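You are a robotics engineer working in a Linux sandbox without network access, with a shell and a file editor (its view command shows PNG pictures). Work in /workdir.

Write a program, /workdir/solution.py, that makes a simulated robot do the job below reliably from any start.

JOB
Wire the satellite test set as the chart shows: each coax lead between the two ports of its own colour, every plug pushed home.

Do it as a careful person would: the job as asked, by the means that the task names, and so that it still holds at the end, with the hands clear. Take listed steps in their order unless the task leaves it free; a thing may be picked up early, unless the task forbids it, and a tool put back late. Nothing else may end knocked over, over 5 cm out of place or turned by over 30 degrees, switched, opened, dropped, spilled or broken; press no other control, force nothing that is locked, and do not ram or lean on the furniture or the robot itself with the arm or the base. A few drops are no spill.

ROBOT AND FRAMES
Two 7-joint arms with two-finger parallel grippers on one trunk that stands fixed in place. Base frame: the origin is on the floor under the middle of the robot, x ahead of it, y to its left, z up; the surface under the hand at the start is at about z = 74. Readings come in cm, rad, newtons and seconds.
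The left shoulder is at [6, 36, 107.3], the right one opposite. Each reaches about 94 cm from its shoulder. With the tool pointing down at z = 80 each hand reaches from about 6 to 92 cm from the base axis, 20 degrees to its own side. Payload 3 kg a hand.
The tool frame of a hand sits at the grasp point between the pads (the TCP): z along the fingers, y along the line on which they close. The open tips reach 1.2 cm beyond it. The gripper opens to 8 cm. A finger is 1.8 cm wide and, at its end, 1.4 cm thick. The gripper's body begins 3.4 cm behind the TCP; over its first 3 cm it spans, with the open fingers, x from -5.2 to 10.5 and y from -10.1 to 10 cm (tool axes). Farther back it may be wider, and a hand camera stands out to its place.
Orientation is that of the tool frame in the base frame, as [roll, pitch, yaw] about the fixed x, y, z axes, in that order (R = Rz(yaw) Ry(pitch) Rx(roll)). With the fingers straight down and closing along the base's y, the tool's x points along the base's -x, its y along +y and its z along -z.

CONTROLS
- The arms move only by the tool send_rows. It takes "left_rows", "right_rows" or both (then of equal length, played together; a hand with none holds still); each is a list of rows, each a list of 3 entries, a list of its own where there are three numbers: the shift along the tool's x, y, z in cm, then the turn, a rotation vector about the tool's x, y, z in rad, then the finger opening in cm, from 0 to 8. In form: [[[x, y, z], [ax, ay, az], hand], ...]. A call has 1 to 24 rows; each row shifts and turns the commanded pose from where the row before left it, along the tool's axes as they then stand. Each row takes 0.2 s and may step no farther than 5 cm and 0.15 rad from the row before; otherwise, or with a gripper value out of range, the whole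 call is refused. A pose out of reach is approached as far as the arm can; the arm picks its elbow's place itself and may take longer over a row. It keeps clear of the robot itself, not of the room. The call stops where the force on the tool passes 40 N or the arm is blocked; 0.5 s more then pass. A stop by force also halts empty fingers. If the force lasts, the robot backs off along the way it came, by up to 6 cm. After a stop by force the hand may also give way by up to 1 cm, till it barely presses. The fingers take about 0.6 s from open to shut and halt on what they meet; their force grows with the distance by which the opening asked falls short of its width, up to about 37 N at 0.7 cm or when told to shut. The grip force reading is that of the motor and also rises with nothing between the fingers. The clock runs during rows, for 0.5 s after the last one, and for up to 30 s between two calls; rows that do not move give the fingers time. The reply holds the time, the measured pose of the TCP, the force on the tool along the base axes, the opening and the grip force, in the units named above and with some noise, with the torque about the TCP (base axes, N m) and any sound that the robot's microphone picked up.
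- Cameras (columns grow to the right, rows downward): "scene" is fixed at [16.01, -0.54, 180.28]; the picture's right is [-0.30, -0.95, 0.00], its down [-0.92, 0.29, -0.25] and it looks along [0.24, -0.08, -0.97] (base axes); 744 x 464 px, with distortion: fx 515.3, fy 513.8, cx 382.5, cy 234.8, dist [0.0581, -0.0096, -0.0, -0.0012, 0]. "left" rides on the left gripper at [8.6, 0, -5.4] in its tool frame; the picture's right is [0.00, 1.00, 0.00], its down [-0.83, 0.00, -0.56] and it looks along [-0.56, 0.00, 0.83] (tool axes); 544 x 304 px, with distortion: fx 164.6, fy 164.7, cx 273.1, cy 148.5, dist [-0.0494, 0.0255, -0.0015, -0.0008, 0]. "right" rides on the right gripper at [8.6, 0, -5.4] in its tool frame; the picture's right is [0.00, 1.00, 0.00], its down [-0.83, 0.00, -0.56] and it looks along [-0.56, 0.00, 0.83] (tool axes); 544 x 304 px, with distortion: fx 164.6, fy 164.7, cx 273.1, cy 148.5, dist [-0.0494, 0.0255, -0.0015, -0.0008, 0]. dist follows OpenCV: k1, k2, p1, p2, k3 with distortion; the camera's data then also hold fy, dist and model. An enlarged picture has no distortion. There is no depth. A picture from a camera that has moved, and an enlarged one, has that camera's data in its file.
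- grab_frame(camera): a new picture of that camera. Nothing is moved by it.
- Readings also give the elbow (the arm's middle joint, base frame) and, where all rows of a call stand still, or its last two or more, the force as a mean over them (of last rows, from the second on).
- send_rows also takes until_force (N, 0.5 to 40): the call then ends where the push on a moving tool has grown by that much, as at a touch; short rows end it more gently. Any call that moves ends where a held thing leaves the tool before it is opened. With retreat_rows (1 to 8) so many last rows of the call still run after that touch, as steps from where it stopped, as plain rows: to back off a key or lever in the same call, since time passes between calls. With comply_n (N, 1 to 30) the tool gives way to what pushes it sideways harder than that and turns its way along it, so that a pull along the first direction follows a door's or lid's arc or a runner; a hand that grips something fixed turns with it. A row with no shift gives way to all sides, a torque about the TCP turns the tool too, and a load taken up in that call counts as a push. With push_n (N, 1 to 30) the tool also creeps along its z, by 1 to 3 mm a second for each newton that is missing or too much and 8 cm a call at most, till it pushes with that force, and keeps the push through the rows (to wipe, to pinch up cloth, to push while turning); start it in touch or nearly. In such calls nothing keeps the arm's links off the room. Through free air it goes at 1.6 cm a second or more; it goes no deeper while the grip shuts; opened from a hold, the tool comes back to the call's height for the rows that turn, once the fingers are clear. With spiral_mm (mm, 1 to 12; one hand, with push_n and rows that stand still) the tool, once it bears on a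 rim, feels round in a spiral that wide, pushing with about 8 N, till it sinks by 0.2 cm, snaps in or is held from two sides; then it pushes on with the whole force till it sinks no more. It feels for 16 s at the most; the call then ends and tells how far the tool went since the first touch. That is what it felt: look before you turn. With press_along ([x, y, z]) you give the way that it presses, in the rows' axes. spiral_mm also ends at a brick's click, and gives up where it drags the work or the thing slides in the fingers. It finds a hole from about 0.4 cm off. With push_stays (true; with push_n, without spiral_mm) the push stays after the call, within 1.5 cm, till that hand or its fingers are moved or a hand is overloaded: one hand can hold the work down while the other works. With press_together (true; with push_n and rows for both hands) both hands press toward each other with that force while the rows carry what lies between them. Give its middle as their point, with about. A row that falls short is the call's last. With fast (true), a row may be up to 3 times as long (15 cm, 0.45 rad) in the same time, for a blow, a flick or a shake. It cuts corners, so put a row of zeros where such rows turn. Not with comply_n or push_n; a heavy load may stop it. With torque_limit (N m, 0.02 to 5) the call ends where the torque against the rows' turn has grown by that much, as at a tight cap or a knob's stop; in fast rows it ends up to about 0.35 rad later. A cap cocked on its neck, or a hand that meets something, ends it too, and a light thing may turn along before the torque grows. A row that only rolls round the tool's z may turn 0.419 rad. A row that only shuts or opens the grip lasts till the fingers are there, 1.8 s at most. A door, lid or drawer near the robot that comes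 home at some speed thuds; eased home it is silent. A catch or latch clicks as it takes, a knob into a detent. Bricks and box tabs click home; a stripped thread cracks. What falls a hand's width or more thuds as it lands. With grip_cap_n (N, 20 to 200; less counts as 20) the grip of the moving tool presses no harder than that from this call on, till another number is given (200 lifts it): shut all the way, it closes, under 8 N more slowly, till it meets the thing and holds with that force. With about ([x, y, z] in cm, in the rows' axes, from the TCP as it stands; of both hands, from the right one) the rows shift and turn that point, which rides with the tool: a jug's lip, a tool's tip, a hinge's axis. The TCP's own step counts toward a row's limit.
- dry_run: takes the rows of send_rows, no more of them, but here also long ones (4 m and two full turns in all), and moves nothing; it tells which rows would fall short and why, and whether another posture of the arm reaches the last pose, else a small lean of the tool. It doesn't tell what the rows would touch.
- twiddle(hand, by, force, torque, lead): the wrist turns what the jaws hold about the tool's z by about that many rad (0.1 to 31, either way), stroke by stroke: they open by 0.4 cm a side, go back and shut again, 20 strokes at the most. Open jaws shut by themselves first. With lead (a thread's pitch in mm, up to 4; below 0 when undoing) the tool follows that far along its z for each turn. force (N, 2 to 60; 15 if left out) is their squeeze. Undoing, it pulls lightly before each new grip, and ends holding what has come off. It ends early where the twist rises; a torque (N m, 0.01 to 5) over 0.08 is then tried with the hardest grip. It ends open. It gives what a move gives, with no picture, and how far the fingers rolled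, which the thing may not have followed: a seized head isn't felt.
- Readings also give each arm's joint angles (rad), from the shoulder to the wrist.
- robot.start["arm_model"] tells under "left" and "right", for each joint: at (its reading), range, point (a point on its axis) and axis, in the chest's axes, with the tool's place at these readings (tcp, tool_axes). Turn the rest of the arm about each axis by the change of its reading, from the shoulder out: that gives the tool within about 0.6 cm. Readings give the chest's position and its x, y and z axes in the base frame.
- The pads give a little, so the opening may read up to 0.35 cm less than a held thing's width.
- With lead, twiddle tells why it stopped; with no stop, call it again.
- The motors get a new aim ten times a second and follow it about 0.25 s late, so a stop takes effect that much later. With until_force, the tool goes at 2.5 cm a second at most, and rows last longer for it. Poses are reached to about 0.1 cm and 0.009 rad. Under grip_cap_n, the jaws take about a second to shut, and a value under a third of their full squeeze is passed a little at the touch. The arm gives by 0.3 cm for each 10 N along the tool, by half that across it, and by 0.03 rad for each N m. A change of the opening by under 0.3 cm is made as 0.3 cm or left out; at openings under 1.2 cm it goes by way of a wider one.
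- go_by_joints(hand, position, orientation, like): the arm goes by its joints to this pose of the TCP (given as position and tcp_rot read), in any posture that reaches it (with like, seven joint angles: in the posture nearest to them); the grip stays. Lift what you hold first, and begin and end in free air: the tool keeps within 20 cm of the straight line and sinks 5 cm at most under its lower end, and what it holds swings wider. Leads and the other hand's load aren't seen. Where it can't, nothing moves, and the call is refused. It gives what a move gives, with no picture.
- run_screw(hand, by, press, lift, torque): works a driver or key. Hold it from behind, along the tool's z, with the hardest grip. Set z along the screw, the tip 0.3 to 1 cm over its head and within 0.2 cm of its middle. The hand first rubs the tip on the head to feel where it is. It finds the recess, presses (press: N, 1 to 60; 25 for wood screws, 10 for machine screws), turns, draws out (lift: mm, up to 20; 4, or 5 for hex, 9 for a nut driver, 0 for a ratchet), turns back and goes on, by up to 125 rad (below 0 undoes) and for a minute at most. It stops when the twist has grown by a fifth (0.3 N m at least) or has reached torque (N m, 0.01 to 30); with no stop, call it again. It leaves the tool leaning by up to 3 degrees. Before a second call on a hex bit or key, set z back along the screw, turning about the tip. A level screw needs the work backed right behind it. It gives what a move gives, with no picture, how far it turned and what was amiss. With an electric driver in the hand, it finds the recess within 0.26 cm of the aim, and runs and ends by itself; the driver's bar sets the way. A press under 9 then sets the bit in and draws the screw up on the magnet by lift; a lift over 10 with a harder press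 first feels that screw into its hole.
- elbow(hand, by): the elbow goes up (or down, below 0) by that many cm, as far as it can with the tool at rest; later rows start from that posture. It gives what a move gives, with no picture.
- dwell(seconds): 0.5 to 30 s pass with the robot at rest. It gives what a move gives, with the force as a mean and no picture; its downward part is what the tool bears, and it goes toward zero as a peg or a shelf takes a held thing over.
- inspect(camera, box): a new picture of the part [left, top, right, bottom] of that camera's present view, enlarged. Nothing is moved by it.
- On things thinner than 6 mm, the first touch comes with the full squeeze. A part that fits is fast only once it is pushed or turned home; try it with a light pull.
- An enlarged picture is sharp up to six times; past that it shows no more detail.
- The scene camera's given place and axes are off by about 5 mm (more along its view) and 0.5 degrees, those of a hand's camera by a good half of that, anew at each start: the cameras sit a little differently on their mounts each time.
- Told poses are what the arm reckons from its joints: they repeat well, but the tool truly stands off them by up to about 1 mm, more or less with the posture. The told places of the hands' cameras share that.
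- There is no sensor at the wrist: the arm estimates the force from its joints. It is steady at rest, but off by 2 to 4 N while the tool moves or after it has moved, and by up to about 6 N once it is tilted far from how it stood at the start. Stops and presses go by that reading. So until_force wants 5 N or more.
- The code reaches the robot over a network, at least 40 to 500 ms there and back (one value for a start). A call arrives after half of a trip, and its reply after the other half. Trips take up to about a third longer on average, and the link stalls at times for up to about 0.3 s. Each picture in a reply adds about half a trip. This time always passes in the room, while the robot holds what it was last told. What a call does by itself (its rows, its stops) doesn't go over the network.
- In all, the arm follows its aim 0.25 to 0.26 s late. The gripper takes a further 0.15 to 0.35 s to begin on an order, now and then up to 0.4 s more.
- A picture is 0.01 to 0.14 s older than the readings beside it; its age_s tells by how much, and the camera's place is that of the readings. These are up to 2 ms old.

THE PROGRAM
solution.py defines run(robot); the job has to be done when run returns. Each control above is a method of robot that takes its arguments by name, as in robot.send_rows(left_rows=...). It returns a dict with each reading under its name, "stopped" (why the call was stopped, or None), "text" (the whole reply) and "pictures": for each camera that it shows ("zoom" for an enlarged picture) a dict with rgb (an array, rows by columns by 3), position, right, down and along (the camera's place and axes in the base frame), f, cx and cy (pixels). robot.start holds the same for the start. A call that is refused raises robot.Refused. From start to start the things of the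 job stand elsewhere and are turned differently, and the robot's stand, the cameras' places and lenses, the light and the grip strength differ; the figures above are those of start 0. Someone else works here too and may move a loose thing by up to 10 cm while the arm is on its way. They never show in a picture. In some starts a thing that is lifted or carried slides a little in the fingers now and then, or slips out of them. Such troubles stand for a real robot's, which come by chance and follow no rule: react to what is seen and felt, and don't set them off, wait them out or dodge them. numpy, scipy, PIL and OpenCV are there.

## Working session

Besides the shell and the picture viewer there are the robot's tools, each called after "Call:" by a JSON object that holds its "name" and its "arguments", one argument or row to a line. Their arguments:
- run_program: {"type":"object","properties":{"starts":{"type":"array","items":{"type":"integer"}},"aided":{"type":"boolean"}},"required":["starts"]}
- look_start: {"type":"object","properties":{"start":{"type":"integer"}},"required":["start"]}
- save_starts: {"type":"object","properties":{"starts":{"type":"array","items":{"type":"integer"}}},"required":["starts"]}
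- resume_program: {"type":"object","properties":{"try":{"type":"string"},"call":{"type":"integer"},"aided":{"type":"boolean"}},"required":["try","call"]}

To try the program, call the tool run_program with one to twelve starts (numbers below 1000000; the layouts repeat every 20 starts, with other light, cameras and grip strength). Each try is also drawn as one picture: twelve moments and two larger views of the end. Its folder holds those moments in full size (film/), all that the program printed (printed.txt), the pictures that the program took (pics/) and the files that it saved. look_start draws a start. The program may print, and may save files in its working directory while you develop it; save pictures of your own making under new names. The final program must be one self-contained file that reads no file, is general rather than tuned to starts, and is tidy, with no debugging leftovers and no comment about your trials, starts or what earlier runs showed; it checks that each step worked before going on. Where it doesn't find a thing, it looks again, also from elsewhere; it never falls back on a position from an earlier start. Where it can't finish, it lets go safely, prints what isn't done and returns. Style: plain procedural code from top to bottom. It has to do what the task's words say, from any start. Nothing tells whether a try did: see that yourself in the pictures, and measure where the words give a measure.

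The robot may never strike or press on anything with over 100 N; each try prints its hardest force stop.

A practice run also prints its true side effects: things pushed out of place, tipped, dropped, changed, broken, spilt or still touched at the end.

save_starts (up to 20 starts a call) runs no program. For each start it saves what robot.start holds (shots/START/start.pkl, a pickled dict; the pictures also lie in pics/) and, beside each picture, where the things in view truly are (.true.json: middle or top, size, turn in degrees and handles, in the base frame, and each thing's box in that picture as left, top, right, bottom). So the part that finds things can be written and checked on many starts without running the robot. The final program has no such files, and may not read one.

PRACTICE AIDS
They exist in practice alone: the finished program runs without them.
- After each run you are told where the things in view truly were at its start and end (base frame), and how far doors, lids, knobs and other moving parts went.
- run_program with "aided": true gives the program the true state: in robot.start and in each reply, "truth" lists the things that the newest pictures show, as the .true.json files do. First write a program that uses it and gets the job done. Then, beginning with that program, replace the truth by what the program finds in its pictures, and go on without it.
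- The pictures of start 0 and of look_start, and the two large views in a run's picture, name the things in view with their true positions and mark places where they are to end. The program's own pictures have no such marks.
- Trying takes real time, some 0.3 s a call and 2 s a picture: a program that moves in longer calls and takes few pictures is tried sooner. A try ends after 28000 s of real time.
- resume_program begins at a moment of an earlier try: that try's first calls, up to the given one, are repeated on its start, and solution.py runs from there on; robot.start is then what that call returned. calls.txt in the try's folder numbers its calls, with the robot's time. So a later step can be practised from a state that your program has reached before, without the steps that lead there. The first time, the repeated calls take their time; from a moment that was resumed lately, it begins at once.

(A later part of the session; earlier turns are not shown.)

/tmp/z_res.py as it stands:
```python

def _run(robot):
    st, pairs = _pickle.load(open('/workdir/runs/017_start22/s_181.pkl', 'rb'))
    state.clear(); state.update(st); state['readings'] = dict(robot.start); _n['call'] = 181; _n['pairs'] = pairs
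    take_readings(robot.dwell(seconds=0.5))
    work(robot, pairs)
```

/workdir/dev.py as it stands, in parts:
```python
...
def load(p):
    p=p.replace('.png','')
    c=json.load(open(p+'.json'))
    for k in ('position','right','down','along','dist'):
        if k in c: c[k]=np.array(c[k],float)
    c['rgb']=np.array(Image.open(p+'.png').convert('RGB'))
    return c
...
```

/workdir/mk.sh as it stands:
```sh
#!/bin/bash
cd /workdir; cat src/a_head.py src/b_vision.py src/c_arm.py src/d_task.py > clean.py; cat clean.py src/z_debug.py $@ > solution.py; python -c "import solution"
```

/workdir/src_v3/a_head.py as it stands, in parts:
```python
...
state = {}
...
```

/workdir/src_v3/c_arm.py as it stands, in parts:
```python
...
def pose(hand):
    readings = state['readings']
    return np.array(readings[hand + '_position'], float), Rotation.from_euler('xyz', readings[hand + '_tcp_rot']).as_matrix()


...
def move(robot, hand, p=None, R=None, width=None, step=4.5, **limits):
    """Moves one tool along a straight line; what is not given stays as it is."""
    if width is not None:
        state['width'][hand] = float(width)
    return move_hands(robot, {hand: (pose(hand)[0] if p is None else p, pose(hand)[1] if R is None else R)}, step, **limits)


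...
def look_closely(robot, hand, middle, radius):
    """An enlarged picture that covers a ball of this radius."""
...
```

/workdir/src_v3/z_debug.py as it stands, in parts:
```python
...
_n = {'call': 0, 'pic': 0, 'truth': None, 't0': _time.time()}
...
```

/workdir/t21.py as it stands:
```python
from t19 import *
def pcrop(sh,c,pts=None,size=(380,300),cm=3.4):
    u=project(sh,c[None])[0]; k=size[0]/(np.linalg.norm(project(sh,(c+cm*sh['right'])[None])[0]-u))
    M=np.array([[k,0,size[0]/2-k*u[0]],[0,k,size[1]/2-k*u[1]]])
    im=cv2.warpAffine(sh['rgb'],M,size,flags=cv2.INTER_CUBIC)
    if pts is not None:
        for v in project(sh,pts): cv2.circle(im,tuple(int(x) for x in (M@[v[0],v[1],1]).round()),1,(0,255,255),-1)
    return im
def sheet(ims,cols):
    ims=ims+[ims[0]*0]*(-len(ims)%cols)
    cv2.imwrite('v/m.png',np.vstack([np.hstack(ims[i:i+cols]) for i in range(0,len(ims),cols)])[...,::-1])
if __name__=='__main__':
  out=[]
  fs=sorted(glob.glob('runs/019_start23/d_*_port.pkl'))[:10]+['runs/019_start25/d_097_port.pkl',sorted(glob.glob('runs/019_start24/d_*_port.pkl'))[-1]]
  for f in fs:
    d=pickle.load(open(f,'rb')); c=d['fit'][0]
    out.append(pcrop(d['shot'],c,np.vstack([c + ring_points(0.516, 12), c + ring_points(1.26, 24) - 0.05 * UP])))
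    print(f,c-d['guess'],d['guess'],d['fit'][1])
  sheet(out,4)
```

```bash
cd /workdir && cat src/b_vision.py; cat src/z_debug.py
```

```text
# ---------------------------------------------------------------- reading pictures

def project(shot, points):
    d = points - shot['position']
    depth = np.maximum(d @ shot['along'], 0.5)
    x, y = d @ shot['right'] / depth, d @ shot['down'] / depth
    if shot.get('dist') is not None:
        k1, k2, p1, p2, k3 = shot['dist']
        r2 = np.minimum(x * x + y * y, 5.0)
        gain = 1 + r2 * (k1 + r2 * (k2 + r2 * k3))
        x, y = x * gain + 2 * p1 * x * y + p2 * (r2 + 2 * x * x), y * gain + 2 * p2 * x * y + p1 * (r2 + 2 * y * y)
    return np.stack([shot['cx'] + shot['f'] * x, shot['cy'] + shot.get('fy', shot['f']) * y], -1)


def sample(image, pixels):
    """Values of the image at an (n, m, 2) array of pixels."""
    pixels = pixels.astype(np.float32)
    return np.concatenate([cv2.remap(image, pixels[i:i + 30000], None, cv2.INTER_LINEAR, borderMode=cv2.BORDER_REPLICATE)
                           for i in range(0, len(pixels), 30000)])


def layer(shot, name, blur):
    """The blurred picture as it is ('rgb'), or as one value that is about 1 higher on a thing of that colour."""
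    if (name, blur) not in shot:
        image = cv2.GaussianBlur(shot['rgb'].astype(np.float32), (0, 0), blur)
        r, g, b = cv2.split(np.log(image + 14))
        high, low = np.maximum(np.maximum(r, g), b), np.minimum(np.minimum(r, g), b)
        shot[name, blur] = {'rgb': image, 'dark': -high / 0.6,
                            'red': (r - np.maximum(g, b)) / 0.6,
                            'green': (g - np.maximum(r, b)) / 0.35,
                            'yellow': (np.minimum(r, g) - b - 0.7 * np.abs(r - g)) / 0.5,
                            'black': (-high - 0.9 * (high - low)) / 0.7,
                            'white': low / 0.3}[name]
    return shot[name, blur]


def blur_for(shot, point, size):
    """The blur, in pixels, that matches a size in cm at that point."""
    return max(0.7, round(size * shot['f'] / max((point - shot['position']) @ shot['along'], 1.0), 1))


def project_edges(shot, points, outward):
    """The pixels and the outward directions in the picture of model edges, given as points with outward directions."""
    at = project(shot, points)
    return at, unit(project(shot, points + 0.02 * outward) - at + 1e-9)


def step_across(shot, name, points, outward, blur):
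    """Inner minus outer value of a layer across model edges."""
    at, out = project_edges(shot, points, outward)
    image = layer(shot, name, blur)
    return sample(image, at - 1.2 * blur * out) - sample(image, at + 1.2 * blur * out)


def contrast_across(shot, points, outward, blur):
    """How strong the picture's edges are across model edges, whatever their colours: about 0 to 1."""
    return np.log1p(np.linalg.norm(step_across(shot, 'rgb', points, outward, blur), axis=-1) / 15) / 2.5


def agreement_with(shot, points, outward, blur):
    """How well the picture's edges, however faint, run along model edges: from -1 (across them) to 1."""
    if ('slant', blur) not in shot:
        r, g, b = cv2.split(np.log(layer(shot, 'rgb', blur) + 14))
        image = cv2.merge([(r + g + b) / 3, 1.5 * (r - g), 1.5 * (g - b)])
        dx, dy = [cv2.Sobel(image, -1, *order) * blur / 8 for order in ((1, 0), (0, 1))]
        xx, yy, xy = dot(dx, dx), dot(dy, dy), dot(dx, dy)
        shot['slant', blur] = cv2.merge([xx - yy, 2 * xy]) / (xx + yy + 0.03 ** 2)[..., None]
    at, out = project_edges(shot, points, outward)
    x, y = out[..., 0], out[..., 1]
    return dot(sample(shot['slant', blur], at), np.stack([x * x - y * y, 2 * x * y], -1))


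def ring_points(radius, count):
    return radius * heading(np.arange(count) * 360 / count)


def disc_contrast(shot, name, centres, inner, outer):
    """How far a layer is higher at the inner offsets around each of the centres than at the outer ones."""
    image = layer(shot, name, 0.7)
    flat = centres.reshape(-1, 1, 3)
    inside = sample(image, project(shot, flat + inner)).mean(1, keepdims=True)
    return np.clip(inside - sample(image, project(shot, flat + outer)), -1, 1).mean(1).reshape(centres.shape[:-1])


def locate_board(shots):
    """The board's (x, y, yaw) and its score, from the dark holes of its ten ports."""
    xs, ys = np.arange(20, 90, 0.25), np.arange(-50, 60, 0.25)
    maps = {}
    for z in set(PORTS[:, 2]):
        spots = grid(xs, ys, [z]).reshape(len(xs), len(ys), 3)
        holes = sum(disc_contrast(shot, 'dark', spots, np.zeros((1, 3)), ring_points(0.85, 6)) for shot in shots)
        maps[z] = cv2.GaussianBlur(holes / len(shots), (0, 0), 1.0)

    def score(places):
        at = (placed(PORTS, places)[..., 1::-1] - [ys[0], xs[0]]) / 0.25
        return sum(sample(maps[z], at[:, PORTS[:, 2] == z]).sum(1) for z in maps) / len(PORTS)

    places = grid(np.arange(36, 72, 0.4), np.arange(-30, 36, 0.4), np.arange(-20, 21, 2.0))
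    return maximise(score, places[score(places).argmax()], [0.2, 0.2, 1.0])


def pair_ports(shots, board):
    """For each colour, the port that the left hand serves and the one that the right hand serves."""
    ports = placed(PORTS, board)
    colours = list(CHART_ROWS)
    match = np.array([sum(disc_contrast(shot, colour, ports, ring_points(0.88, 8), ring_points(1.6, 8)) for shot in shots)
                      for colour in colours])
    converter = linear_sum_assignment(match[:, :4], maximize=True)[1]
    switch = linear_sum_assignment(match[:, 4:8], maximize=True)[1]
    pairs = {colours[i]: {'left': ports[converter[i]], 'right': ports[4 + switch[i]]} for i in np.argsort(switch)}
    pairs['white'] = {'left': ports[8], 'right': ports[9]}
    return pairs


def locate_chart(shots, board):
    """The (x, y, yaw) of the chart's foot and its score, from the coloured discs drawn on it and from its rim."""
    slope = np.array([np.sin(np.radians(CHART_LEAN)), 0, np.cos(np.radians(CHART_LEAN))])
    around = np.array([(0, 0), (-2, 0), (2, 0), (0, 2.1)])

    def score(places):
        total = 0
        for colour, height in CHART_ROWS.items():
            marks = [TABLE * UP + (height + up) * slope + [0, side * (5.05 + out), 0] for side in (-1, 1) for up, out in around]
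            points = placed(marks, places)
            for shot in shots:
                values = sample(layer(shot, colour, 1.5), project(shot, points)).reshape(-1, 2, 4)
                total = total + np.clip(values[..., :1] - values[..., 1:], -1, 1).mean((1, 2))
        return total / len(CHART_ROWS) / len(shots)

    rim = [TABLE * UP + [0, y, 0] for y in np.linspace(-20, 20, 21)]
    rim += [TABLE * UP + up * slope + [0, y, 0] for y in (-21, 21) for up in np.linspace(1, 15, 6)]
    outward = np.array([-slope] * 21 + [[0, -1, 0]] * 6 + [[0, 1, 0]] * 6)

    def score_with_rim(places):
        steps = [step_across(shot, 'white', placed(rim, places), outward, 2.0) for shot in shots]
        return score(places) + np.clip(steps, -0.5, 0.5).mean((0, 2))

    places = grid(board[0] + np.arange(12, 36, 1.0), board[1] + np.arange(-26, 27, 1.0), np.arange(-30, 31, 6.0))
    places = places[score(places).argmax()] + grid(np.arange(-1.5, 1.6, 0.3), np.arange(-1, 1.1, 0.5), np.arange(-16, 17, 1.0))
    return maximise(score_with_rim, places[score_with_rim(places).argmax()], [0.2, 0.3, 1.0], 5)


def locate_port(shot, guess):
    """The middle of the port near guess, from the circles of its hole, rim and ring, and how clearly the hole shows."""
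    rays = ring_points(1.0, 36)
    circles = np.vstack([radius * rays + height * UP for radius, height in PORT_CIRCLES])
    view = unit(guess - shot['position'])
    across = unit(np.cross(view, UP))
    axes = np.array([across, np.cross(view, across), view])

    def hole(shifts, blur):
        step = step_across(shot, 'dark', (guess + shifts @ axes)[:, None] + circles[:len(rays)], rays, blur)
        return (step / (abs(step) + 0.5)).mean(1)

    def edges(shifts, blur):
        return contrast_across(shot, (guess + shifts @ axes)[:, None] + circles, np.tile(rays, (len(PORT_CIRCLES), 1)), blur).mean(1)

    shifts = grid(np.arange(-1, 1.01, 0.05), np.arange(-1, 1.01, 0.05), [-0.5, 0, 0.5])
    best = shifts[(hole(shifts, 3.0) + edges(shifts, 3.0)).argmax()]
    for blur, spread in ((1.5, [0.03, 0.03, 0.5]), (0.8, [0.01, 0.01, 0.15])):
        best, _ = maximise(lambda shifts: edges(shifts, blur), best, spread)
    return guess + best @ axes, hole(best[None], 1.0)[0]


def plug_edges(held):
    """Edge points of a plug, one a row: the place along its axis, the angle round it (0 faces the viewer), the radius,
    the shape there (0 round, 1 on a face of the body, 2 on a ridge), the outward direction (along the axis and
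    sideways), and the part of the coloured outline that it belongs to (0 for none). A held plug has its sides partly
    hidden by the fingers."""
    rows = [(-s, 86, FLAT, 2, 0, 1, 1) for s in np.linspace(0.12, 0.85 if held else BODY - 0.25, 6)]
    rows += [(-s, 22, FLAT, 2, 0, 1, 0) for s in np.linspace(0.15, BODY - 0.25, 4)]
    rows += [(-BODY - BOOT * t, 88, 0.43 - 0.135 * t, 0, 0, 1, 2) for t in (0.2, 0.45, 0.7, 0.9)]
    rows += [(-BODY - BOOT - s, 90, 0.2, 0, 0, 1, 2) for s in ((0.3,) if held else (0.3, 0.7, 1.1, 1.5))]
    rows += [(s, 87, 0.445, 0, 0, 1, 0) for s in (0.15, 0.35, 0.55, 0.8)]
    rows += [(BARREL, angle, 0.34, 0, 1, 0, 0) for angle in (10, 35)]
    rows += [(0, angle, FLAT, 1, 1, 0, 3) for angle in (6, 18, 30, 48, 60)]
    rows += [(-BODY, angle, 0.63, 1, -1, 0, angle > 40) for angle in (15, 50, 62)]
    rows += [(-BODY - BOOT, angle, 0.295, 0, -1, 0, 0) for angle in (12, 35, 55)]
    rows = np.array(rows, float)
    return np.vstack([rows, rows * [1, -1, 1, 1, 1, -1, -1]])


def plug_points(shot, edges, shoulders, axes, rolls):
    """Where these edge points lie, and their outward directions, for each of the poses."""
    side = unit(np.cross(axes, shoulders - shot['position']))
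    basis = np.stack([axes, side, np.cross(axes, side)], 1)
    along, angle, radius, shape = edges[:, :4].T
    off_ridge = (angle - rolls[:, None]) % 45 - 22.5
    angle = np.radians(angle - off_ridge * (shape == 2))
    radius = radius / np.cos(np.radians((22.5 - abs(off_ridge) * (shape == 1)) * (shape > 0)))
    places = np.stack([along + 0 * angle, radius * np.sin(angle), radius * np.cos(angle)], -1)
    return shoulders[:, None] + places @ basis, edges[:, 4:6] @ basis[:, :2]


def tint_score(shot, colour, shoulders, axes, blur, held=False, strict=False):
    """For each pose, how well the lead's colour ends at the plug's outline; if strict, at its weakest part.
    A white plug in the shade of the hand may be darker than what is behind it."""
    edges = plug_edges(held)
    edges = edges[edges[:, 6] != 0]
    step = step_across(shot, colour, *plug_points(shot, edges, shoulders, axes, np.zeros(len(axes))), blur)
    step = (abs(step) if held and colour == 'white' else step) / (abs(step) + 0.4)
    parts = np.where(edges[:, 6] == -3, 3, edges[:, 6]) * strict
    return np.min([step[:, parts == part].mean(1) for part in set(parts)], 0)


def edge_score(shot, shoulders, axes, rolls, blur, held=False):
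    """For each pose, how well the picture's edges lie on those of the plug."""
    return contrast_across(shot, *plug_points(shot, plug_edges(held), shoulders, axes, rolls), blur).mean(1)


def outline_score(shot, shoulders, axes, blur):
    """For each pose, how well the picture's edges run along the plug's ends and along each of its sides."""
    edges = plug_edges(False)
    edges = edges[abs(edges[:, 1]) != 22]
    match = agreement_with(shot, *plug_points(shot, edges, shoulders, axes, np.zeros(len(axes))), blur)
    parts = edges[:, 5] * (1 + (edges[:, 0] < -BODY))
    sides = np.array([match[:, parts == part].mean(1) for part in (-2, -1, 1, 2)])
    return (match[:, parts == 0].mean(1) + 2 * sides.mean(0) + sides.min(0)) / 4


def refine_plug(shot, colour, shoulder, axis, normal, spread, held=False):
    """Fits a plug's pose to the picture; returns its shoulder, its axis (toward the tip) and the score.
    spread tells how far it may lie off: along, sideways, along normal, and turned sideways and toward normal."""
    side = unit(np.cross(normal, axis))
    basis = np.array([axis, side, np.cross(axis, side)])
    spread = np.array(spread, float) * [1, 1, 1, np.pi / 180, np.pi / 180]

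    def poses(x):
        axes = unit(axis + x[:, 3:5] @ basis[1:])
        return shoulder + x[:, :3] @ basis + 1.5 * (axes - axis), axes

    def score(x, blur, tint):
        fit = edge_score(shot, *poses(x), x[:, 5], blur, held)
        if tint:
            fit += tint * tint_score(shot, colour, *poses(x), blur, held)
        return fit - 0.001 * ((x[:, :5] / np.maximum(spread, 1e-9)) ** 2).sum(1)

    best = np.zeros(6)
    for size, share, tint in ((0.1, 1.0, 0.6), (0.04, 0.4, 0.2), (0.02, 0.15, 0)):
        blur = blur_for(shot, shoulder, size)
        best, sharpness = maximise(lambda x: score(x, blur, tint), best, share * np.r_[spread, 20])
    shoulders, axes = poses(best[None])
    whole, weakest = [tint_score(shot, colour, shoulders, axes, blur_for(shot, shoulder, 0.05), held, strict)[0]
                      for strict in (False, not held)]
    return shoulders[0], axes[0], (sharpness + whole + 2 * weakest) / 4


def spot_plugs(shot, colour, middles, axes, count):
    """The few best rough matches, as (shoulder, axis), among plugs whose body has one of these middles and axes."""
    blur = blur_for(shot, middles.mean(0), 0.13)
    view = unit(middles.mean(0) - shot['position'])
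    across = unit(np.cross(view, shot['down']))
    circle = ring_points(1.0, 6)[:, :2] @ np.array([across, np.cross(view, across)])
    stands_out = disc_contrast(shot, colour, middles, 0.35 * circle, 1.6 * circle)
    middles = middles[np.argsort(-stands_out)[:20000 // len(axes)]]
    middles, axes = np.repeat(middles, len(axes), 0), np.tile(axes, (len(middles), 1))
    scores = tint_score(shot, colour, middles + BODY / 2 * axes, axes, blur)
    found = []
    for _ in range(count):
        i = scores.argmax()
        found.append((middles[i] + BODY / 2 * axes[i], axes[i]))
        scores[np.linalg.norm(np.cross(middles - middles[i], view), axis=1) < 1.2] = -1
    return found


def resting_places(shot, centre, reach, raised):
    """Where, within reach of centre, the picture could show a lying plug: on the table, or raised on the test set."""
    spots = grid(*[np.arange(c - reach, c + reach + 0.1) for c in centre[:2]], [0])
    flat = local(spots, state['board'])[:, :2]
    tops = np.max([np.where(box_distance(flat, low[:2], high[:2]) < 0, high[2], TABLE) for low, high in BOARD_BOXES], 0)
    spots[:, 2] = tops + FLAT
    sight = spots + np.array([1, 2, 4, 7, 10, 14, 18])[:, None, None] * unit(shot['position'] - spots)
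    keep = ((tops > TABLE) == raised) & (box_distance(flat, *BENCH) < -0.5) & (clearance(sight).min(0) > -0.3)
    keep &= np.linalg.norm(flat[:, None] - PORTS[:, :2], axis=-1).min(1) > PORT_CIRCLES[-1][0]
    return (spots[keep, None] + grid(*[np.linspace(-0.375, 0.375, 4)] * 2, [0])).reshape(-1, 3)


def lying_plugs(shot, colour, places, count):
    """The plugs that lie with their middles at some of these places, best first, as (shoulder, axis, score)."""
    spots = spot_plugs(shot, colour, places, heading(np.arange(0, 360, 12.0)), count) if len(places) else []
    fits = [refine_plug(shot, colour, shoulder, axis, UP, [0.2, 0.12, 0, 6, 0]) for shoulder, axis in spots]
    return sorted(fits, key=lambda fit: -fit[2])


def hanging_plug(shot, guess, radius):
    """The middle, axis and score of the plug that hangs within radius of guess. Its distance is only rough."""
    distance = np.linalg.norm(guess - shot['position'])
    view = (guess - shot['position']) / distance
    across = unit(np.cross(view, UP))
    upward = np.cross(across, view)

    def poses(x):
        middles = shot['position'] + (distance * view + x[:, :2] @ [across, upward]) * (1 + x[:, 2:3] / distance)
        axes = unit(x[:, 3:5] @ [across, np.cross(UP, across)] - UP)
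        return middles + BODY / 2 * axes, axes

    def outline(x, size):
        return outline_score(shot, *poses(x), blur_for(shot, guess, size)) - 0.07 * (x[:, 3:5] ** 2).sum(1)

    fits, steps = [], np.arange(-radius, radius + 0.1, 0.25)
    for depth in (-radius / 2, 0, radius / 2):
        tries = grid(steps, steps, [depth], np.linspace(-0.8, 0.8, 9), [0])
        scores = outline(tries, 0.12)
        for _ in range(3):
            best = tries[scores.argmax()]
            scores[np.linalg.norm(tries[:, :2] - best[:2], axis=1) < 0.8] = -1
            fits.append(maximise(lambda x: outline(x, 0.07), best, [0.12, 0.25, 1.0, 0.1, 0.3], 8, 100))
    best, quality = max(fits, key=lambda fit: fit[1])
    best = np.r_[best, 0]
    for size, share in ((0.04, 1.0), (0.02, 0.4)):
        best, _ = maximise(lambda x: edge_score(shot, *poses(x), x[:, 5], blur_for(shot, guess, size)), best,
                           share * np.array([0.04, 0.06, 0.4, 0.03, 0.12, 25]))
    shoulders, axes = poses(best[None])
    return shoulders[0] - BODY / 2 * axes[0], axes[0], quality


def camera_offset(shot, hand):
    """How far the hand's camera sits off its given place (tool axes), from the outline of the finger pads."""
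    rows = [(0.9, y, 0.94, 0, 0, 1) for y in np.linspace(0.2, 0.75, 5)]
    rows += [(-0.6, y, -0.6, -1, 0, 0) for y in np.linspace(0.2, 0.7, 5)]
    rows += [(0.9, 0.91, z, 0, 1, 0) for z in np.linspace(-0.4, 0.8, 5)]
    rows += [(x, 0.91, -0.6, 0, 1, 0) for x in (-0.3, 0.15, 0.6)]
    rows += [(-0.9, 0.1, z, 0, -1, 0) for z in np.linspace(-0.2, 1.0, 6)]
    rows = np.array(rows) + [-0.05, opening(hand) / 2, 0.07, 0, 0, 0]
    rows = np.vstack([rows, rows * [1, -1, 1, 1, -1, 1]])
    p, R = pose(hand)

    def score(offsets, blur):
        step = step_across(shot, 'dark', p + (rows[:, :3] - offsets[:, None]) @ R.T, rows[:, 3:] @ R.T, blur)
        return (step / (abs(step) + 1)).mean(1)

    best = np.zeros(3)
    for blur, spread in ((1.5, 0.3), (0.7, 0.06)):
        best, quality = maximise(lambda x: score(x, blur), best, [spread] * 3)
    return best if quality > 0.3 else np.zeros(3)




# ---- development instrumentation
import time as _time, pickle as _pickle, sys as _sys
np.set_printoptions(precision=2, suppress=True, linewidth=220)
_n = {'call': 0, 'pic': 0, 'truth': None, 't0': _time.time()}
def _log(*a):
    head = f"[{_n['call']} {state['readings']['t']:.0f}s]"
    with open('log.txt', 'a') as f: print(head, *a, file=f)
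    if a[0] in ('SETBACK', 'REGROUP SETBACK', 'END', 'home', '    WIDTH') or (a[0] == 'push' and a[2] != 'HOME'): print(head, ' '.join(map(str, a))[:110], flush=True)
class _Robot:
    def __init__(s, r): s.r = r; s.start = r.start; s.Refused = r.Refused
    def __getattr__(s, k):
        def f(**kw):
            try: out = getattr(s.r, k)(**kw)
            except s.r.Refused as e:
                _log('REFUSED', k, str(e)[:200]); raise
            _n['call'] += 1
            if out.get('truth'): _n['truth'] = out['truth']
            if (out.get('stopped') or out.get('heard')) and kw.get('until_force', 0) < 20:
                h = 'left' if 'left_rows' in kw or kw.get('hand') == 'left' else 'right'
                _log('   ', k, h, str(out.get('stopped'))[:16]+str(out.get('stopped'))[-25:], 'heard', out.get('heard'), 'F', out.get(h + '_wrist_force'))
            if 'left_joint angles' in out and state['board'][0] < 100:
                B = {h: chain(h, np.array(out[h + '_joint angles']))[2][0] for h in HANDS}
                gap = (np.linalg.norm(B['left'][:, None] - B['right'], axis=-1) - BALL_RADII[:, None] - BALL_RADII).min()
                for h in HANDS:
                    if h + '_rows' in kw or kw.get('hand') == h:
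                        c = np.minimum(clearance(B[h][:12]), B[h][:12, 2] - 74) - LINK_RADII; q = np.array(out[h + '_joint angles'])
                        room = np.minimum(q - JOINT_RANGE[:, 0], JOINT_RANGE[:, 1] - q).min()
                        if c.min() < 1.5 or gap < 1 or room < 0.1: _log('    TIGHT', k, h, f'link {c.argmin()} {c.min():.1f} gap {gap:.1f} room {room:.2f}', q)
            if k == 'go_by_joints':
                dq = np.abs(np.array(out[kw['hand'] + '_joint angles']) - kw['like']).max()
                if dq > 0.25: _log('    posture differs', dq)
            for h in HANDS:
                if state['grip'][h] and h + '_gripper_width' in out and abs(out[h + '_gripper_width'] - opening(h)) > 0.05 and state['width'][h] == 0:
                    _log('    WIDTH', h, opening(h), '->', out[h + '_gripper_width'], 'in', k, kw.get('hand'))
            return out
        return f
def _true(colour, near):
    T = _n['truth']
    if not T: return ''
    T = T['things'] if isinstance(T, dict) else T
    c = [t for t in T if t['name'] == colour + ' coax plug']
    if not c: return 'no truth'
    t = min(c, key=lambda t: np.linalg.norm(np.array(t['centre']) - near))
    return f"err {near - t['centre']} true tilt {t['tilt']} yaw {t['yaw']}"
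def _overlay(shot, pts, name):
    im = shot['rgb'].copy()
    for u in project(shot, pts.reshape(-1, 3)): cv2.circle(im, tuple(int(v) for v in np.clip(u.round(), -9, 999)), 1, (0, 255, 255), -1)
    cv2.imwrite(f"o_{_n['call']:03d}_{name}.png", im[..., ::-1])
def _plugpts(shot, s, a, held=False):
    rolls = np.arange(-22, 23, 1.0); n = len(rolls)
    roll = rolls[edge_score(shot, np.tile(s, (n, 1)), np.tile(a, (n, 1)), rolls, 1.0, held).argmax()]
    _n['roll'] = roll
    return plug_points(shot, plug_edges(held), s[None], a[None], np.array([roll]))[0][0]
def _wrap(name, after):
    f = globals()[name]
    def g(*a, **k):
        r = f(*a, **k); after(r, *a, **k); return r
    globals()[name] = g
def _keep(r, *a, **k): _n['shot'] = r
def _save(kind, **d):
    shot = {k: v for k, v in _n['shot'].items() if isinstance(k, str)}
    _pickle.dump(dict(d, shot=shot, truth=_n['truth'], poses={h: pose(h) for h in HANDS}), open(f"d_{_n['call']:03d}_{kind}.pkl", 'wb'))
_wrap('look_closely', _keep); _wrap('look', _keep)
_q = {}
_wrap('refine_plug', lambda r, *a, **k: _q.update(q=r[2]))
_wrap('calibrate', lambda r, *a: _log('offset', state['offset']))
_wrap('survey', lambda r, *a: _log('board', state['board'], 'chart', state['chart']))
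def _empty_ports(r, robot):
    for h in HANDS: park(robot, h)
    for c in r:
        for h in HANDS: _log('empty', c, h); locate_port(look_closely(robot, h, r[c][h], 3.0), r[c][h])
_wrap('survey', _empty_ports)
_wrap('find_loose_plugs', lambda r, robot, c: _log('found', c, [(f[0].round(1).tolist(), round(azimuth_of(f[1])), round(float(f[2]), 2)) for f in r]))
_wrap('pick', lambda r, robot, c: _log('picked', c, [(h, opening(h)) for h in HANDS if state['grip'][h]]))
def _tilt(a): return f"tilt {np.degrees(np.arccos(-a[2])):.1f} az {azimuth_of(a):.0f}"
def _hang(r, shot, guess, radius):
    m, a, q = r; colour = state['lead']; s = m + BODY / 2 * a
    _overlay(shot, _plugpts(shot, s, a), 'hang'); _save('hang', colour=colour, guess=guess - 1.2 * UP, radius=radius, fit=(s, a, q))
    _log('hang', colour, m, 'off', m - guess, _tilt(a), 'q', round(q, 2), _true(colour, m))
_wrap('hanging_plug', _hang)
_wrap('triangulate_hanging_plug', lambda r, *a: _log('tri', r[0], _tilt(r[1]), _true(state['lead'], r[0])))
_fh = fit_held_plug
def fit_held_plug(shot, colour, *a):
    r = _fh(shot, colour, *a); hand = min(HANDS, key=lambda h: np.linalg.norm(pose(h)[0] - r[0])); p, R = pose(hand)
    _grip(((r[0] - p) @ R, r[1] @ R), None, hand, colour); return r
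def _grip(r, robot, hand, colour):
    p, R = pose(hand); s, a = p + R @ r[0], R @ r[1]
    _overlay(_n['shot'], _plugpts(_n['shot'], s, a, True), 'grip'); _save('grip', colour=colour, hand=hand, grip=r)
    ang = np.degrees(np.arctan2(r[1][0], r[1][2])); v = leaning(0.0, ang) @ r[0]
    _log('grip', hand, f"angle {ang:.1f} side {np.degrees(r[1][1]):.1f} behind {-v[2]:.2f} beside {-v[0]:.2f} y {v[1]:.2f} w {opening(hand)} roll {_n['roll']:.0f} q {_q['q']:.2f}", _tilt(a), _true(colour, s - 1.235 * a))
def _port(r, shot, guess):
    _n['found'] = r[0]
    _overlay(shot, np.vstack([r[0] + ring_points(0.516, 12), r[0] + ring_points(1.26, 24) - 0.05 * UP]), 'port'); _save('port', guess=guess, fit=r)
    _log('port', r[0], 'off', r[0] - guess, 'q', round(float(r[1]), 2))
_wrap('locate_port', _port)
_wrap('push_home', lambda r, robot, hand, port, lean: _log('push', hand, r.upper(), 'lean', lean, 'shoulder-aim', shoulder_of(hand) - port, 'ahead/aside of found', heading(np.array([lean, lean + 90])) @ (shoulder_of(hand) - _n['found']), 'F', state['readings'][hand + '_wrist_force']))
_wrap('plan_pick', lambda r, plugs: _log('plan pick', r[0], r[1], r[3], r[4], round(float(r[5]), 1)))
_co = carry_on
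def _dump():
    st = {k: v for k, v in state.items() if k != 'readings'}
    _pickle.dump((st, _n['pairs']), open(f"s_{_n['call']:03d}.pkl", 'wb'))
_wrap('pair_ports', lambda r, *a: _n.update(pairs=r))
class _Fatal(Exception): pass
_seen = []
def carry_on(*a):
    _dump()
    try: return _co(*a)
    except Setback as e:
        _log('SETBACK', a[1], e); _seen.append((a[1], str(e)[:25]))
        if _seen.count(_seen[-1]) >= 4: raise _Fatal(e)
        raise
_rg = regroup
def regroup(*a):
    try: return _rg(*a)
    except Setback as e:
        _log('REGROUP SETBACK', e); raise
_run = run
def run(robot):
    try: _run(_Robot(robot))
    except (Setback, _Fatal) as e: _log('END', e)
    _log('home', len(state['home']), 'pops', state['pops'], 'real', round(_time.time() - _n['t0']), _time.ctime())
```

View /workdir/start0/pics/000_scene.png

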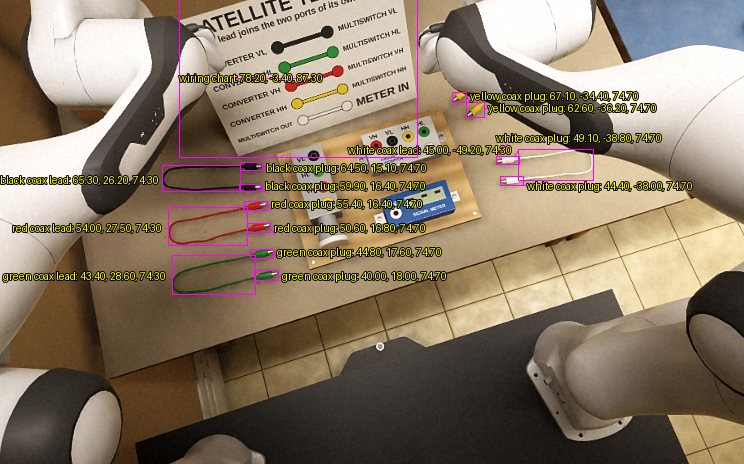

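```bash
cd /workdir && ls runs | tail -20; for r in runs/020*; do echo $r; ls $r | head -5; done | head -40; grep -l "force" runs/020*/log.txt runs/020/*/log.txt 2>/dev/null
```

```text
011_start0
012_start0
013_start0
014_start0
015_start0
016_start2
017_start22
018_start22
019_start21
019_start23
019_start24
019_start25
020_start26
020_start28
020_start31
020_start33
020_start35
020_start36
020_start39
020_start40
runs/020_start26
calls.txt
d_007_port.pkl
d_008_port.pkl
d_009_port.pkl
d_010_port.pkl
runs/020_start28
calls.txt
d_007_port.pkl
d_008_port.pkl
d_009_port.pkl
d_010_port.pkl
runs/020_start31
calls.txt
d_007_port.pkl
d_008_port.pkl
d_009_port.pkl
d_010_port.pkl
runs/020_start33
calls.txt
d_007_port.pkl
d_008_port.pkl
d_009_port.pkl
d_010_port.pkl
runs/020_start35
calls.txt
d_007_port.pkl
d_008_port.pkl
d_009_port.pkl
d_010_port.pkl
runs/020_start36
calls.txt
d_007_port.pkl
d_008_port.pkl
d_009_port.pkl
d_010_port.pkl
runs/020_start39
calls.txt
d_007_port.pkl
d_008_port.pkl
```

```bash
cd /workdir && grep -n "send_rows\|go_by\|TIGHT" runs/020*/log.txt runs/019*/log.txt | cut -c1-220 | head -50; grep -n -B8 -A3 "send_rows right" runs/020_start28/log.txt | cut -c1-230
```

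```text
runs/020_start28/log.txt:35:[48 93s]     send_rows right stopped in row 2e is now the measured one heard None F [-2.0, -3.0, -1.2]
runs/020_start33/log.txt:97:[232 523s]     WIDTH left 1.37 -> 1.3 in send_rows None
runs/020_start35/log.txt:30:[38 66s]     WIDTH right 1.39 -> 1.33 in send_rows None
runs/020_start35/log.txt:36:[47 80s]     send_rows right stopped in row 3e is now the measured one heard None F [-0.6, 2.6, -1.2]
runs/020_start36/log.txt:74:[165 291s]     TIGHT send_rows left link 3 1.1 gap 46.5 room 0.44 [-0.78  0.5   0.72  2.59  1.72  0.53  0.14]
runs/020_start36/log.txt:75:[166 292s]     TIGHT send_rows left link 3 0.2 gap 47.5 room 0.48 [-0.75  0.57  0.69  2.55  1.75  0.5   0.08]
runs/020_start36/log.txt:76:[167 294s]     TIGHT send_rows left link 3 0.2 gap 47.4 room 0.48 [-0.75  0.57  0.69  2.55  1.75  0.5   0.08]
runs/020_start39/log.txt:68:[141 262s]     TIGHT send_rows left link 3 1.3 gap 29.8 room 0.22 [ 1.18 -0.48 -0.78  2.81  1.02  0.33 -1.87]
runs/020_start39/log.txt:91:[202 371s] REFUSED go_by_joints it found no way there; nothing moved
runs/020_start39/log.txt:92:[202 371s] REFUSED go_by_joints it found no way there; nothing moved
runs/020_start40/log.txt:38:[56 86s]     TIGHT send_rows left link 0 1.0 gap 30.3 room 0.71 [-0.26  0.55  0.87  2.25  1.6   0.14 -2.46]
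runs/019_start21/log.txt:12:[32 57s]     TIGHT send_rows right link 9 5.6 gap 13.8 room 0.07 [ 0.66  0.78  0.05  2.06  0.09 -0.5  -0.12]
runs/019_start21/log.txt:13:[33 59s]     TIGHT send_rows right link 9 3.5 gap 15.3 room 0.02 [ 0.64  0.84  0.07  2.03  0.06 -0.55 -0.11]
runs/019_start21/log.txt:15:[34 62s]     TIGHT send_rows right link 9 3.4 gap 15.3 room 0.02 [ 0.64  0.84  0.07  2.03  0.06 -0.55 -0.11]
runs/019_start21/log.txt:16:[35 64s]     send_rows right stopped in row 3e is now the measured one heard None F [0.0, -0.2, 0.2]
runs/019_start21/log.txt:17:[35 64s]     TIGHT send_rows right link 9 4.3 gap 15.5 room -0.03 [ 0.63  0.81  0.06  2.09  0.02 -0.6  -0.1 ]
runs/019_start21/log.txt:18:[36 66s]     TIGHT send_rows right link 9 4.3 gap 15.5 room -0.02 [ 0.63  0.81  0.06  2.09  0.02 -0.59 -0.1 ]
runs/019_start23/log.txt:81:[231 415s]     go_by_joints left NoneNone heard thud F [0.7, -0.9, 0.1]
runs/019_start23/log.txt:82:[236 426s]     send_rows right NoneNone heard pop F [-0.2, -2.6, 0.0]
runs/019_start24/log.txt:25:[74 150s]     WIDTH right 1.35 -> 1.3 in send_rows None
runs/019_start25/log.txt:85:[248 496s]     TIGHT send_rows left link 1 30.0 gap 0.9 room 0.91 [ 0.97  0.8  -0.25  1.02  0.93  0.94 -1.23]
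runs/019_start25/log.txt:99:[281 581s]     TIGHT send_rows left link 1 30.0 gap 0.7 room 0.94 [ 0.99  0.78 -0.24  1.07  0.94  0.91 -1.25]
27-[33 66s] hang red [ 52.19  34.63 100.15] off [-2.78 -2.02 -0.24] tilt 1.7 az 133 q 0.81 err [-0.11  0.13 -0.15] true tilt 2 yaw -20.0
28-[35 69s] hang red [ 52.14  34.53 100.04] off [-0.06 -0.09 -0.12] tilt 2.3 az 109 q 0.81 err [-0.16 -0.07 -0.26] true tilt 2 yaw -20.0
29-[35 69s] tri [ 52.26  34.8  100.12] tilt 1.9 az 119 err [-0.04  0.2  -0.18] true tilt 2 yaw -20.0
30-[39 78s] grip left angle 41.2 side 0.6 behind 1.99 beside 0.73 y -0.01 w 1.3 roll -2 q 0.51 tilt 3.6 az -59 err [ 0.02  0.11 -0.03] true tilt 4 yaw 133.0
31-[40 78s] grip right angle 45.2 side 0.5 behind 2.04 beside 0.63 y -0.00 w 1.39 roll -16 q 0.66 tilt 0.9 az 157 err [-0.02  0.06 -0.12] true tilt 1 yaw -44.0
32-[42 82s] port [59.77  3.09 77.75] off [0.27 0.19 0.05] q 0.67
33-[43 82s] grip right angle 46.1 side 0.3 behind 2.04 beside 0.56 y -0.05 w 1.39 roll -16 q 0.64 tilt 0.6 az -127 err [-0.15  0.04 -0.14] true tilt 0 yaw -44.0
34-[45 89s] push right HOME lean 220.0 shoulder-aim [-0.07 -0.03 -0.06] ahead/aside of found [ 0.25 -0.03] F [-7.9, -4.5, 23.4]
35:[48 93s]     send_rows right stopped in row 2e is now the measured one heard None F [-2.0, -3.0, -1.2]
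36-[51 100s] port [53.22 16.19 80.14] off [ 0.25 -0.1  -0.06] q 0.67
37-[52 100s] grip left angle 41.2 side 0.2 behind 2.01 beside 0.73 y 0.02 w 1.3 roll -1 q 0.60 tilt 0.5 az 180 err [-0.02  0.1   0.  ] true tilt 1 yaw 127.0
38-[54 108s] push left HOME lean 105.0 shoulder-aim [-0.02  0.04  0.04] ahead/aside of found [0.21 0.01] F [-0.9, -0.1, -0.9]
```

```bash
cd /workdir && sed -n 40,52p runs/020_start28/calls.txt | cut -c1-400; sed -n 42,50p runs/020_start35/calls.txt | cut -c1-400; ls runs/020_start28 runs/020_start28/film | grep -v "^d_\|^o_" | head -40; cat res.sh
```

```text
40 78.8 s inspect
41 82.0 s go_by_joints
42 82.4 s inspect
43 83.9 s inspect
44 85.6 s send_rows
45 89.3 s send_rows
46 91.6 s send_rows
47 93.0 s send_rows
48 94.1 s send_rows
49 97.7 s go_by_joints
50 99.7 s go_by_joints
51 100.1 s inspect
52 103.1 s inspect
42 73.2 s inspect
43 74.2 s inspect
44 75.7 s send_rows
45 79.4 s send_rows
46 80.5 s send_rows
47 81.9 s send_rows
48 83.4 s send_rows
49 86.5 s go_by_joints
50 88.3 s go_by_joints
runs/020_start28:
calls.txt
film
film.png
log.txt
pics
printed.txt
s_016.pkl
s_058.pkl
s_108.pkl
s_153.pkl
s_203.pkl
solution.py

runs/020_start28/film:
00_0s.png
01_22s.png
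02_51s.png
03_78s.png
04_103s.png
05_134s.png
06_178s.png
07_221s.png
08_281s.png
09_350s.png
10_434s.png
11_524s.png
#!/bin/bash
# res.sh RUN CALL [extra]: builds a solution that resumes from the saved state
cd /workdir
cat > /tmp/z_res.py <<F

def _run(robot):
    st, pairs = _pickle.load(open('/workdir/runs/$1/s_$(printf %03d $2).pkl', 'rb'))
    state.clear(); state.update(st); state['readings'] = dict(robot.start); _n['call'] = $2; _n['pairs'] = pairs
    take_readings(robot.dwell(seconds=0.5))
    work(robot, pairs)
F
./mk.sh /tmp/z_res.py $3
```

```bash
cd /workdir && cat > /tmp/z_lg.py <<'F'

def _run(robot):
    st, pairs = _pickle.load(open('/workdir/runs/020_start35/s_016.pkl', 'rb'))
    state.clear(); state.update(st); state['readings'] = dict(robot.start); _n['call'] = 45; _n['pairs'] = pairs
    state['width'] = {'left': 0.0, 'right': 0.0}
    hand = 'right'
    print(robot.start['text'])
    r = move(robot, hand, width=2.4); print(r['text'])
    p, R = pose(hand)
    look_closely(robot, hand, p, 4)
    robot.inspect(camera='scene', box=[250, 100, 500, 280])
    for k in range(1, 8):
        r = move(robot, hand, p - 0.5 * k * R[:, 2], step=1.5); print(k, r['stopped'], r['right_wrist_force'], r['right_ft_torque'], r['right_joint angles'], r['right_position'])
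        if r['stopped']:
            robot.inspect(camera='scene', box=[250, 100, 500, 280]); robot.grab_frame(camera='left'); robot.grab_frame(camera='right'); break
F
./mk.sh /tmp/z_lg.py; ls runs/020_start35/s_*
```

```text
runs/020_start35/s_016.pkl
runs/020_start35/s_058.pkl
runs/020_start35/s_100.pkl
runs/020_start35/s_142.pkl
runs/020_start35/s_184.pkl
```

Call:
{"name": "resume_program", "arguments": {
  "try": "020_start35",
  "call": 45
}}

```text
start 35: the program ran to its end; ended at 89 s after 13 calls; force stops 1, the hardest at 48 N; side effects: sat red lead b is still touched; picture: runs/021_start35/film.png
truly, at the start (base frame, cm): black coax lead middle [71.0, 42.4, 74.3]; black coax plug middle [67.0, 31.9, 74.7], turned -8.0 degrees; black coax plug middle [71.8, 31.3, 74.7], turned -8.0 degrees; green coax lead middle [39.2, 41.4, 74.3]; green coax plug middle [40.6, 30.3, 74.7], turned 20.0 degrees; green coax plug middle [45.2, 32.0, 74.7], turned 20.0 degrees; red coax lead middle [58.4, 41.1, 74.3]; red coax plug middle [55.8, 30.2, 74.7], turned -1.0 degrees; red coax plug middle [60.6, 30.2, 74.7], turned -1.0 degrees; yellow coax lead middle [64.6, -29.3, 74.3]; yellow coax plug middle [61.8, -18.5, 74.7], turned 2.0 degrees; yellow coax plug middle [66.6, -18.3, 74.7], turned 2.0 degrees; white coax lead middle [51.0, -36.5, 74.3]; white coax plug middle [49.7, -25.4, 74.7], turned -5.0 degrees; white coax plug middle [54.4, -25.9, 74.7], turned -5.0 degrees; wiring chart middle [85.9, 4.5, 87.3], turned -98.0 degrees
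truly, at the end (base frame, cm): black coax lead middle [71.0, 42.4, 74.3]; green coax lead middle [39.2, 41.4, 74.3]; green coax plug middle [40.6, 30.3, 74.7], turned 20.0 degrees; green coax plug middle [45.2, 32.0, 74.7], turned 20.0 degrees; red coax lead middle [58.9, 7.9, 94.4]; red coax plug middle [64.7, 2.9, 79.1], turned -69.0 degrees; red coax plug middle [57.7, 16.8, 100.1], turned 133.0 degrees; yellow coax lead middle [64.6, -29.3, 74.3]; yellow coax plug middle [61.8, -18.5, 74.7], turned 2.0 degrees; yellow coax plug middle [66.6, -18.3, 74.7], turned 2.0 degrees; white coax lead middle [51.0, -36.5, 74.3]; white coax plug middle [49.7, -25.4, 74.7], turned -5.0 degrees; white coax plug middle [54.4, -25.9, 74.7], turned -5.0 degrees; wiring chart middle [85.9, 4.5, 87.3], turned -98.0 degrees
: [-3.122, 0.831, -2.436]
right_wrist_force: [-0.5, 2.4, 0.5]
right_ft_torque: [-0.14, -0.3, -0.26]
right_gripper_width: 1.33
right_finger_force: 26.1
right_joint angles: [1.166, 0.892, -0.569, 1.745, 2.44, 0.337, -2.093]
right_elbow: [21.51, -11.1, 121.71]
right joints allow a turn about the tool's z of: [5.061, -2.443]
chest position: [-0.03, -0.01, 107.3]
chest axes: [[1.0, 0.0, 0.0001], [0.0, 1.0, 0.0], [-0.0001, 0.0, 1.0]]
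heard: snap
stopped in row 14 (right hand): the force on the tool changed by as much as was asked; the commanded pose now lies on the row's line, as far along as the tool got
t: 80.5
left_position: [57.35, 17.67, 100.72]
left_tcp_rot: [3.134, 0.78, 1.922]
left_wrist_force: [-1.9, -0.5, 0.0]
left_mean force: [-1.94, -0.55, -0.05]
left_ft_torque: [0.0, -0.04, 0.23]
left_gripper_width: 1.33
left_finger_force: 25.8
left_joint angles: [-0.429, -0.026, 0.665, 2.381, 1.227, 0.682, -1.943]
left_elbow: [13.32, 33.71, 139.11]
right_position: [64.1, 2.43, 79.72]
right_tcp_rot: [-3.119, 0.822, -2.435]
right_wrist_force: [-0.8, 1.5, 0.2]
right_mean force: [-0.86, 1.87, 0.41]
right_ft_torque: [-0.1, -0.25, -0.17]
right_gripper_width: 2.41
right_finger_force: 0.2
right_joint angles: [1.161, 0.894, -0.564, 1.74, 2.424, 0.328, -2.082]
right_elbow: [21.61, -11.11, 121.59]
right joints allow a turn about the tool's z of: [5.061, -2.443]
chest position: [-0.02, -0.01, 107.3]
chest axes: [[1.0, 0.0, 0.0], [0.0, 1.0, 0.0], [0.0, 0.0, 1.0]]
1 None [1.0, 1.7, -1.3] [-0.03, -0.18, -0.18] [1.168, 0.88, -0.567, 1.758, 2.424, 0.33, -2.087] [63.84, 2.24, 80.09]
2 None [0.0, 2.9, -2.0] [-0.08, -0.23, -0.26] [1.173, 0.864, -0.572, 1.777, 2.428, 0.333, -2.094] [63.57, 1.96, 80.43]
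3 None [3.8, 4.1, -2.9] [0.01, -0.48, -0.22] [1.183, 0.852, -0.581, 1.794, 2.44, 0.34, -2.11] [63.31, 1.74, 80.68]
4 None [8.0, 4.9, -4.9] [0.42, -1.12, -0.03] [1.199, 0.845, -0.602, 1.813, 2.477, 0.365, -2.147] [63.21, 1.66, 81.05]
5 None [17.1, 8.0, -6.9] [0.53, -1.48, 0.3] [1.215, 0.831, -0.623, 1.841, 2.51, 0.394, -2.187] [63.05, 1.42, 81.56]
6 None [26.7, 15.5, -9.8] [0.95, -2.06, 0.28] [1.241, 0.824, -0.651, 1.866, 2.567, 0.431, -2.241] [62.84, 1.46, 81.97]
7 stopped in row 1 (right hand): the force on the tool passed its limit at 48 N (the readings are from after the stop); the commanded pose is now the measured one [2.7, 1.7, -2.8] [-0.24, -0.46, -0.03] [1.26, 0.822, -0.675, 1.89, 2.616, 0.475, -2.285] [62.69, 1.35, 82.27]
[58 88s] home 0 pops 0 real 186 Fri Dec 25 14:19:33 2026
```

```bash
cd /workdir && cat t27.py; ls runs/020_start26/d_*port.pkl | tr '\n' ' '; grep -n "empty" runs/020_start26/log.txt
```

```text
from t21 import *
cols=['red']*2+['black']*2+['yellow']*2+['green']*2+['white']*2
def presence(shot,colour,port):
    across=unit(np.cross(port-shot['position'],UP))
    sh=port+grid(np.arange(-0.6,0.61,0.1),np.arange(-0.4,0.41,0.1))@[across,UP]; ax=np.tile(-UP,(len(sh),1))
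    b=blur_for(shot,port,0.06)
    o=outline_score(shot,sh,ax,b); t=tint_score(shot,colour,sh,ax,b)
    return o.max(),t.max(),(o+t).max()/2
out=[]
for run in sorted(glob.glob('runs/020*')):
    fs=sorted(glob.glob(run+'/d_*_port.pkl'))
    for name,F in (('empty',fs[:10]),('full ',fs[-10:])):
        D=[pickle.load(open(f,'rb')) for f in F]
        r=np.array([presence(d['shot'],c,d['guess']) for d,c in zip(D,cols)])
        print(run[-2:],name,r[:,0],r[:,2])
        if run[-2:] in('31','36') and name=='full ': out+=[pcrop(d['shot'],d['guess']+1.5*UP,None,(220,260),5) for d in D]
sheet(out,5)
runs/020_start26/d_007_port.pkl runs/020_start26/d_008_port.pkl runs/020_start26/d_009_port.pkl runs/020_start26/d_010_port.pkl runs/020_start26/d_011_port.pkl runs/020_start26/d_012_port.pkl runs/020_start26/d_013_port.pkl runs/020_start26/d_014_port.pkl runs/020_start26/d_015_port.pkl runs/020_start26/d_016_port.pkl runs/020_start26/d_042_port.pkl runs/020_start26/d_051_port.pkl runs/020_start26/d_089_port.pkl runs/020_start26/d_098_port.pkl runs/020_start26/d_131_port.pkl runs/020_start26/d_142_port.pkl runs/020_start26/d_175_port.pkl runs/020_start26/d_184_port.pkl runs/020_start26/d_217_port.pkl runs/020_start26/d_226_port.pkl runs/020_start26/d_234_port.pkl runs/020_start26/d_235_port.pkl runs/020_start26/d_236_port.pkl runs/020_start26/d_237_port.pkl runs/020_start26/d_238_port.pkl runs/020_start26/d_239_port.pkl runs/020_start26/d_240_port.pkl runs/020_start26/d_241_port.pkl runs/020_start26/d_242_port.pkl runs/020_start26/d_243_port.pkl 3:[6 11s] empty red left
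5:[7 11s] empty red right
7:[8 11s] empty black left
9:[9 11s] empty black right
11:[10 11s] empty yellow left
13:[11 11s] empty yellow right
15:[12 11s] empty green left
17:[13 11s] empty green right
19:[14 11s] empty white left
21:[15 11s] empty white right
```

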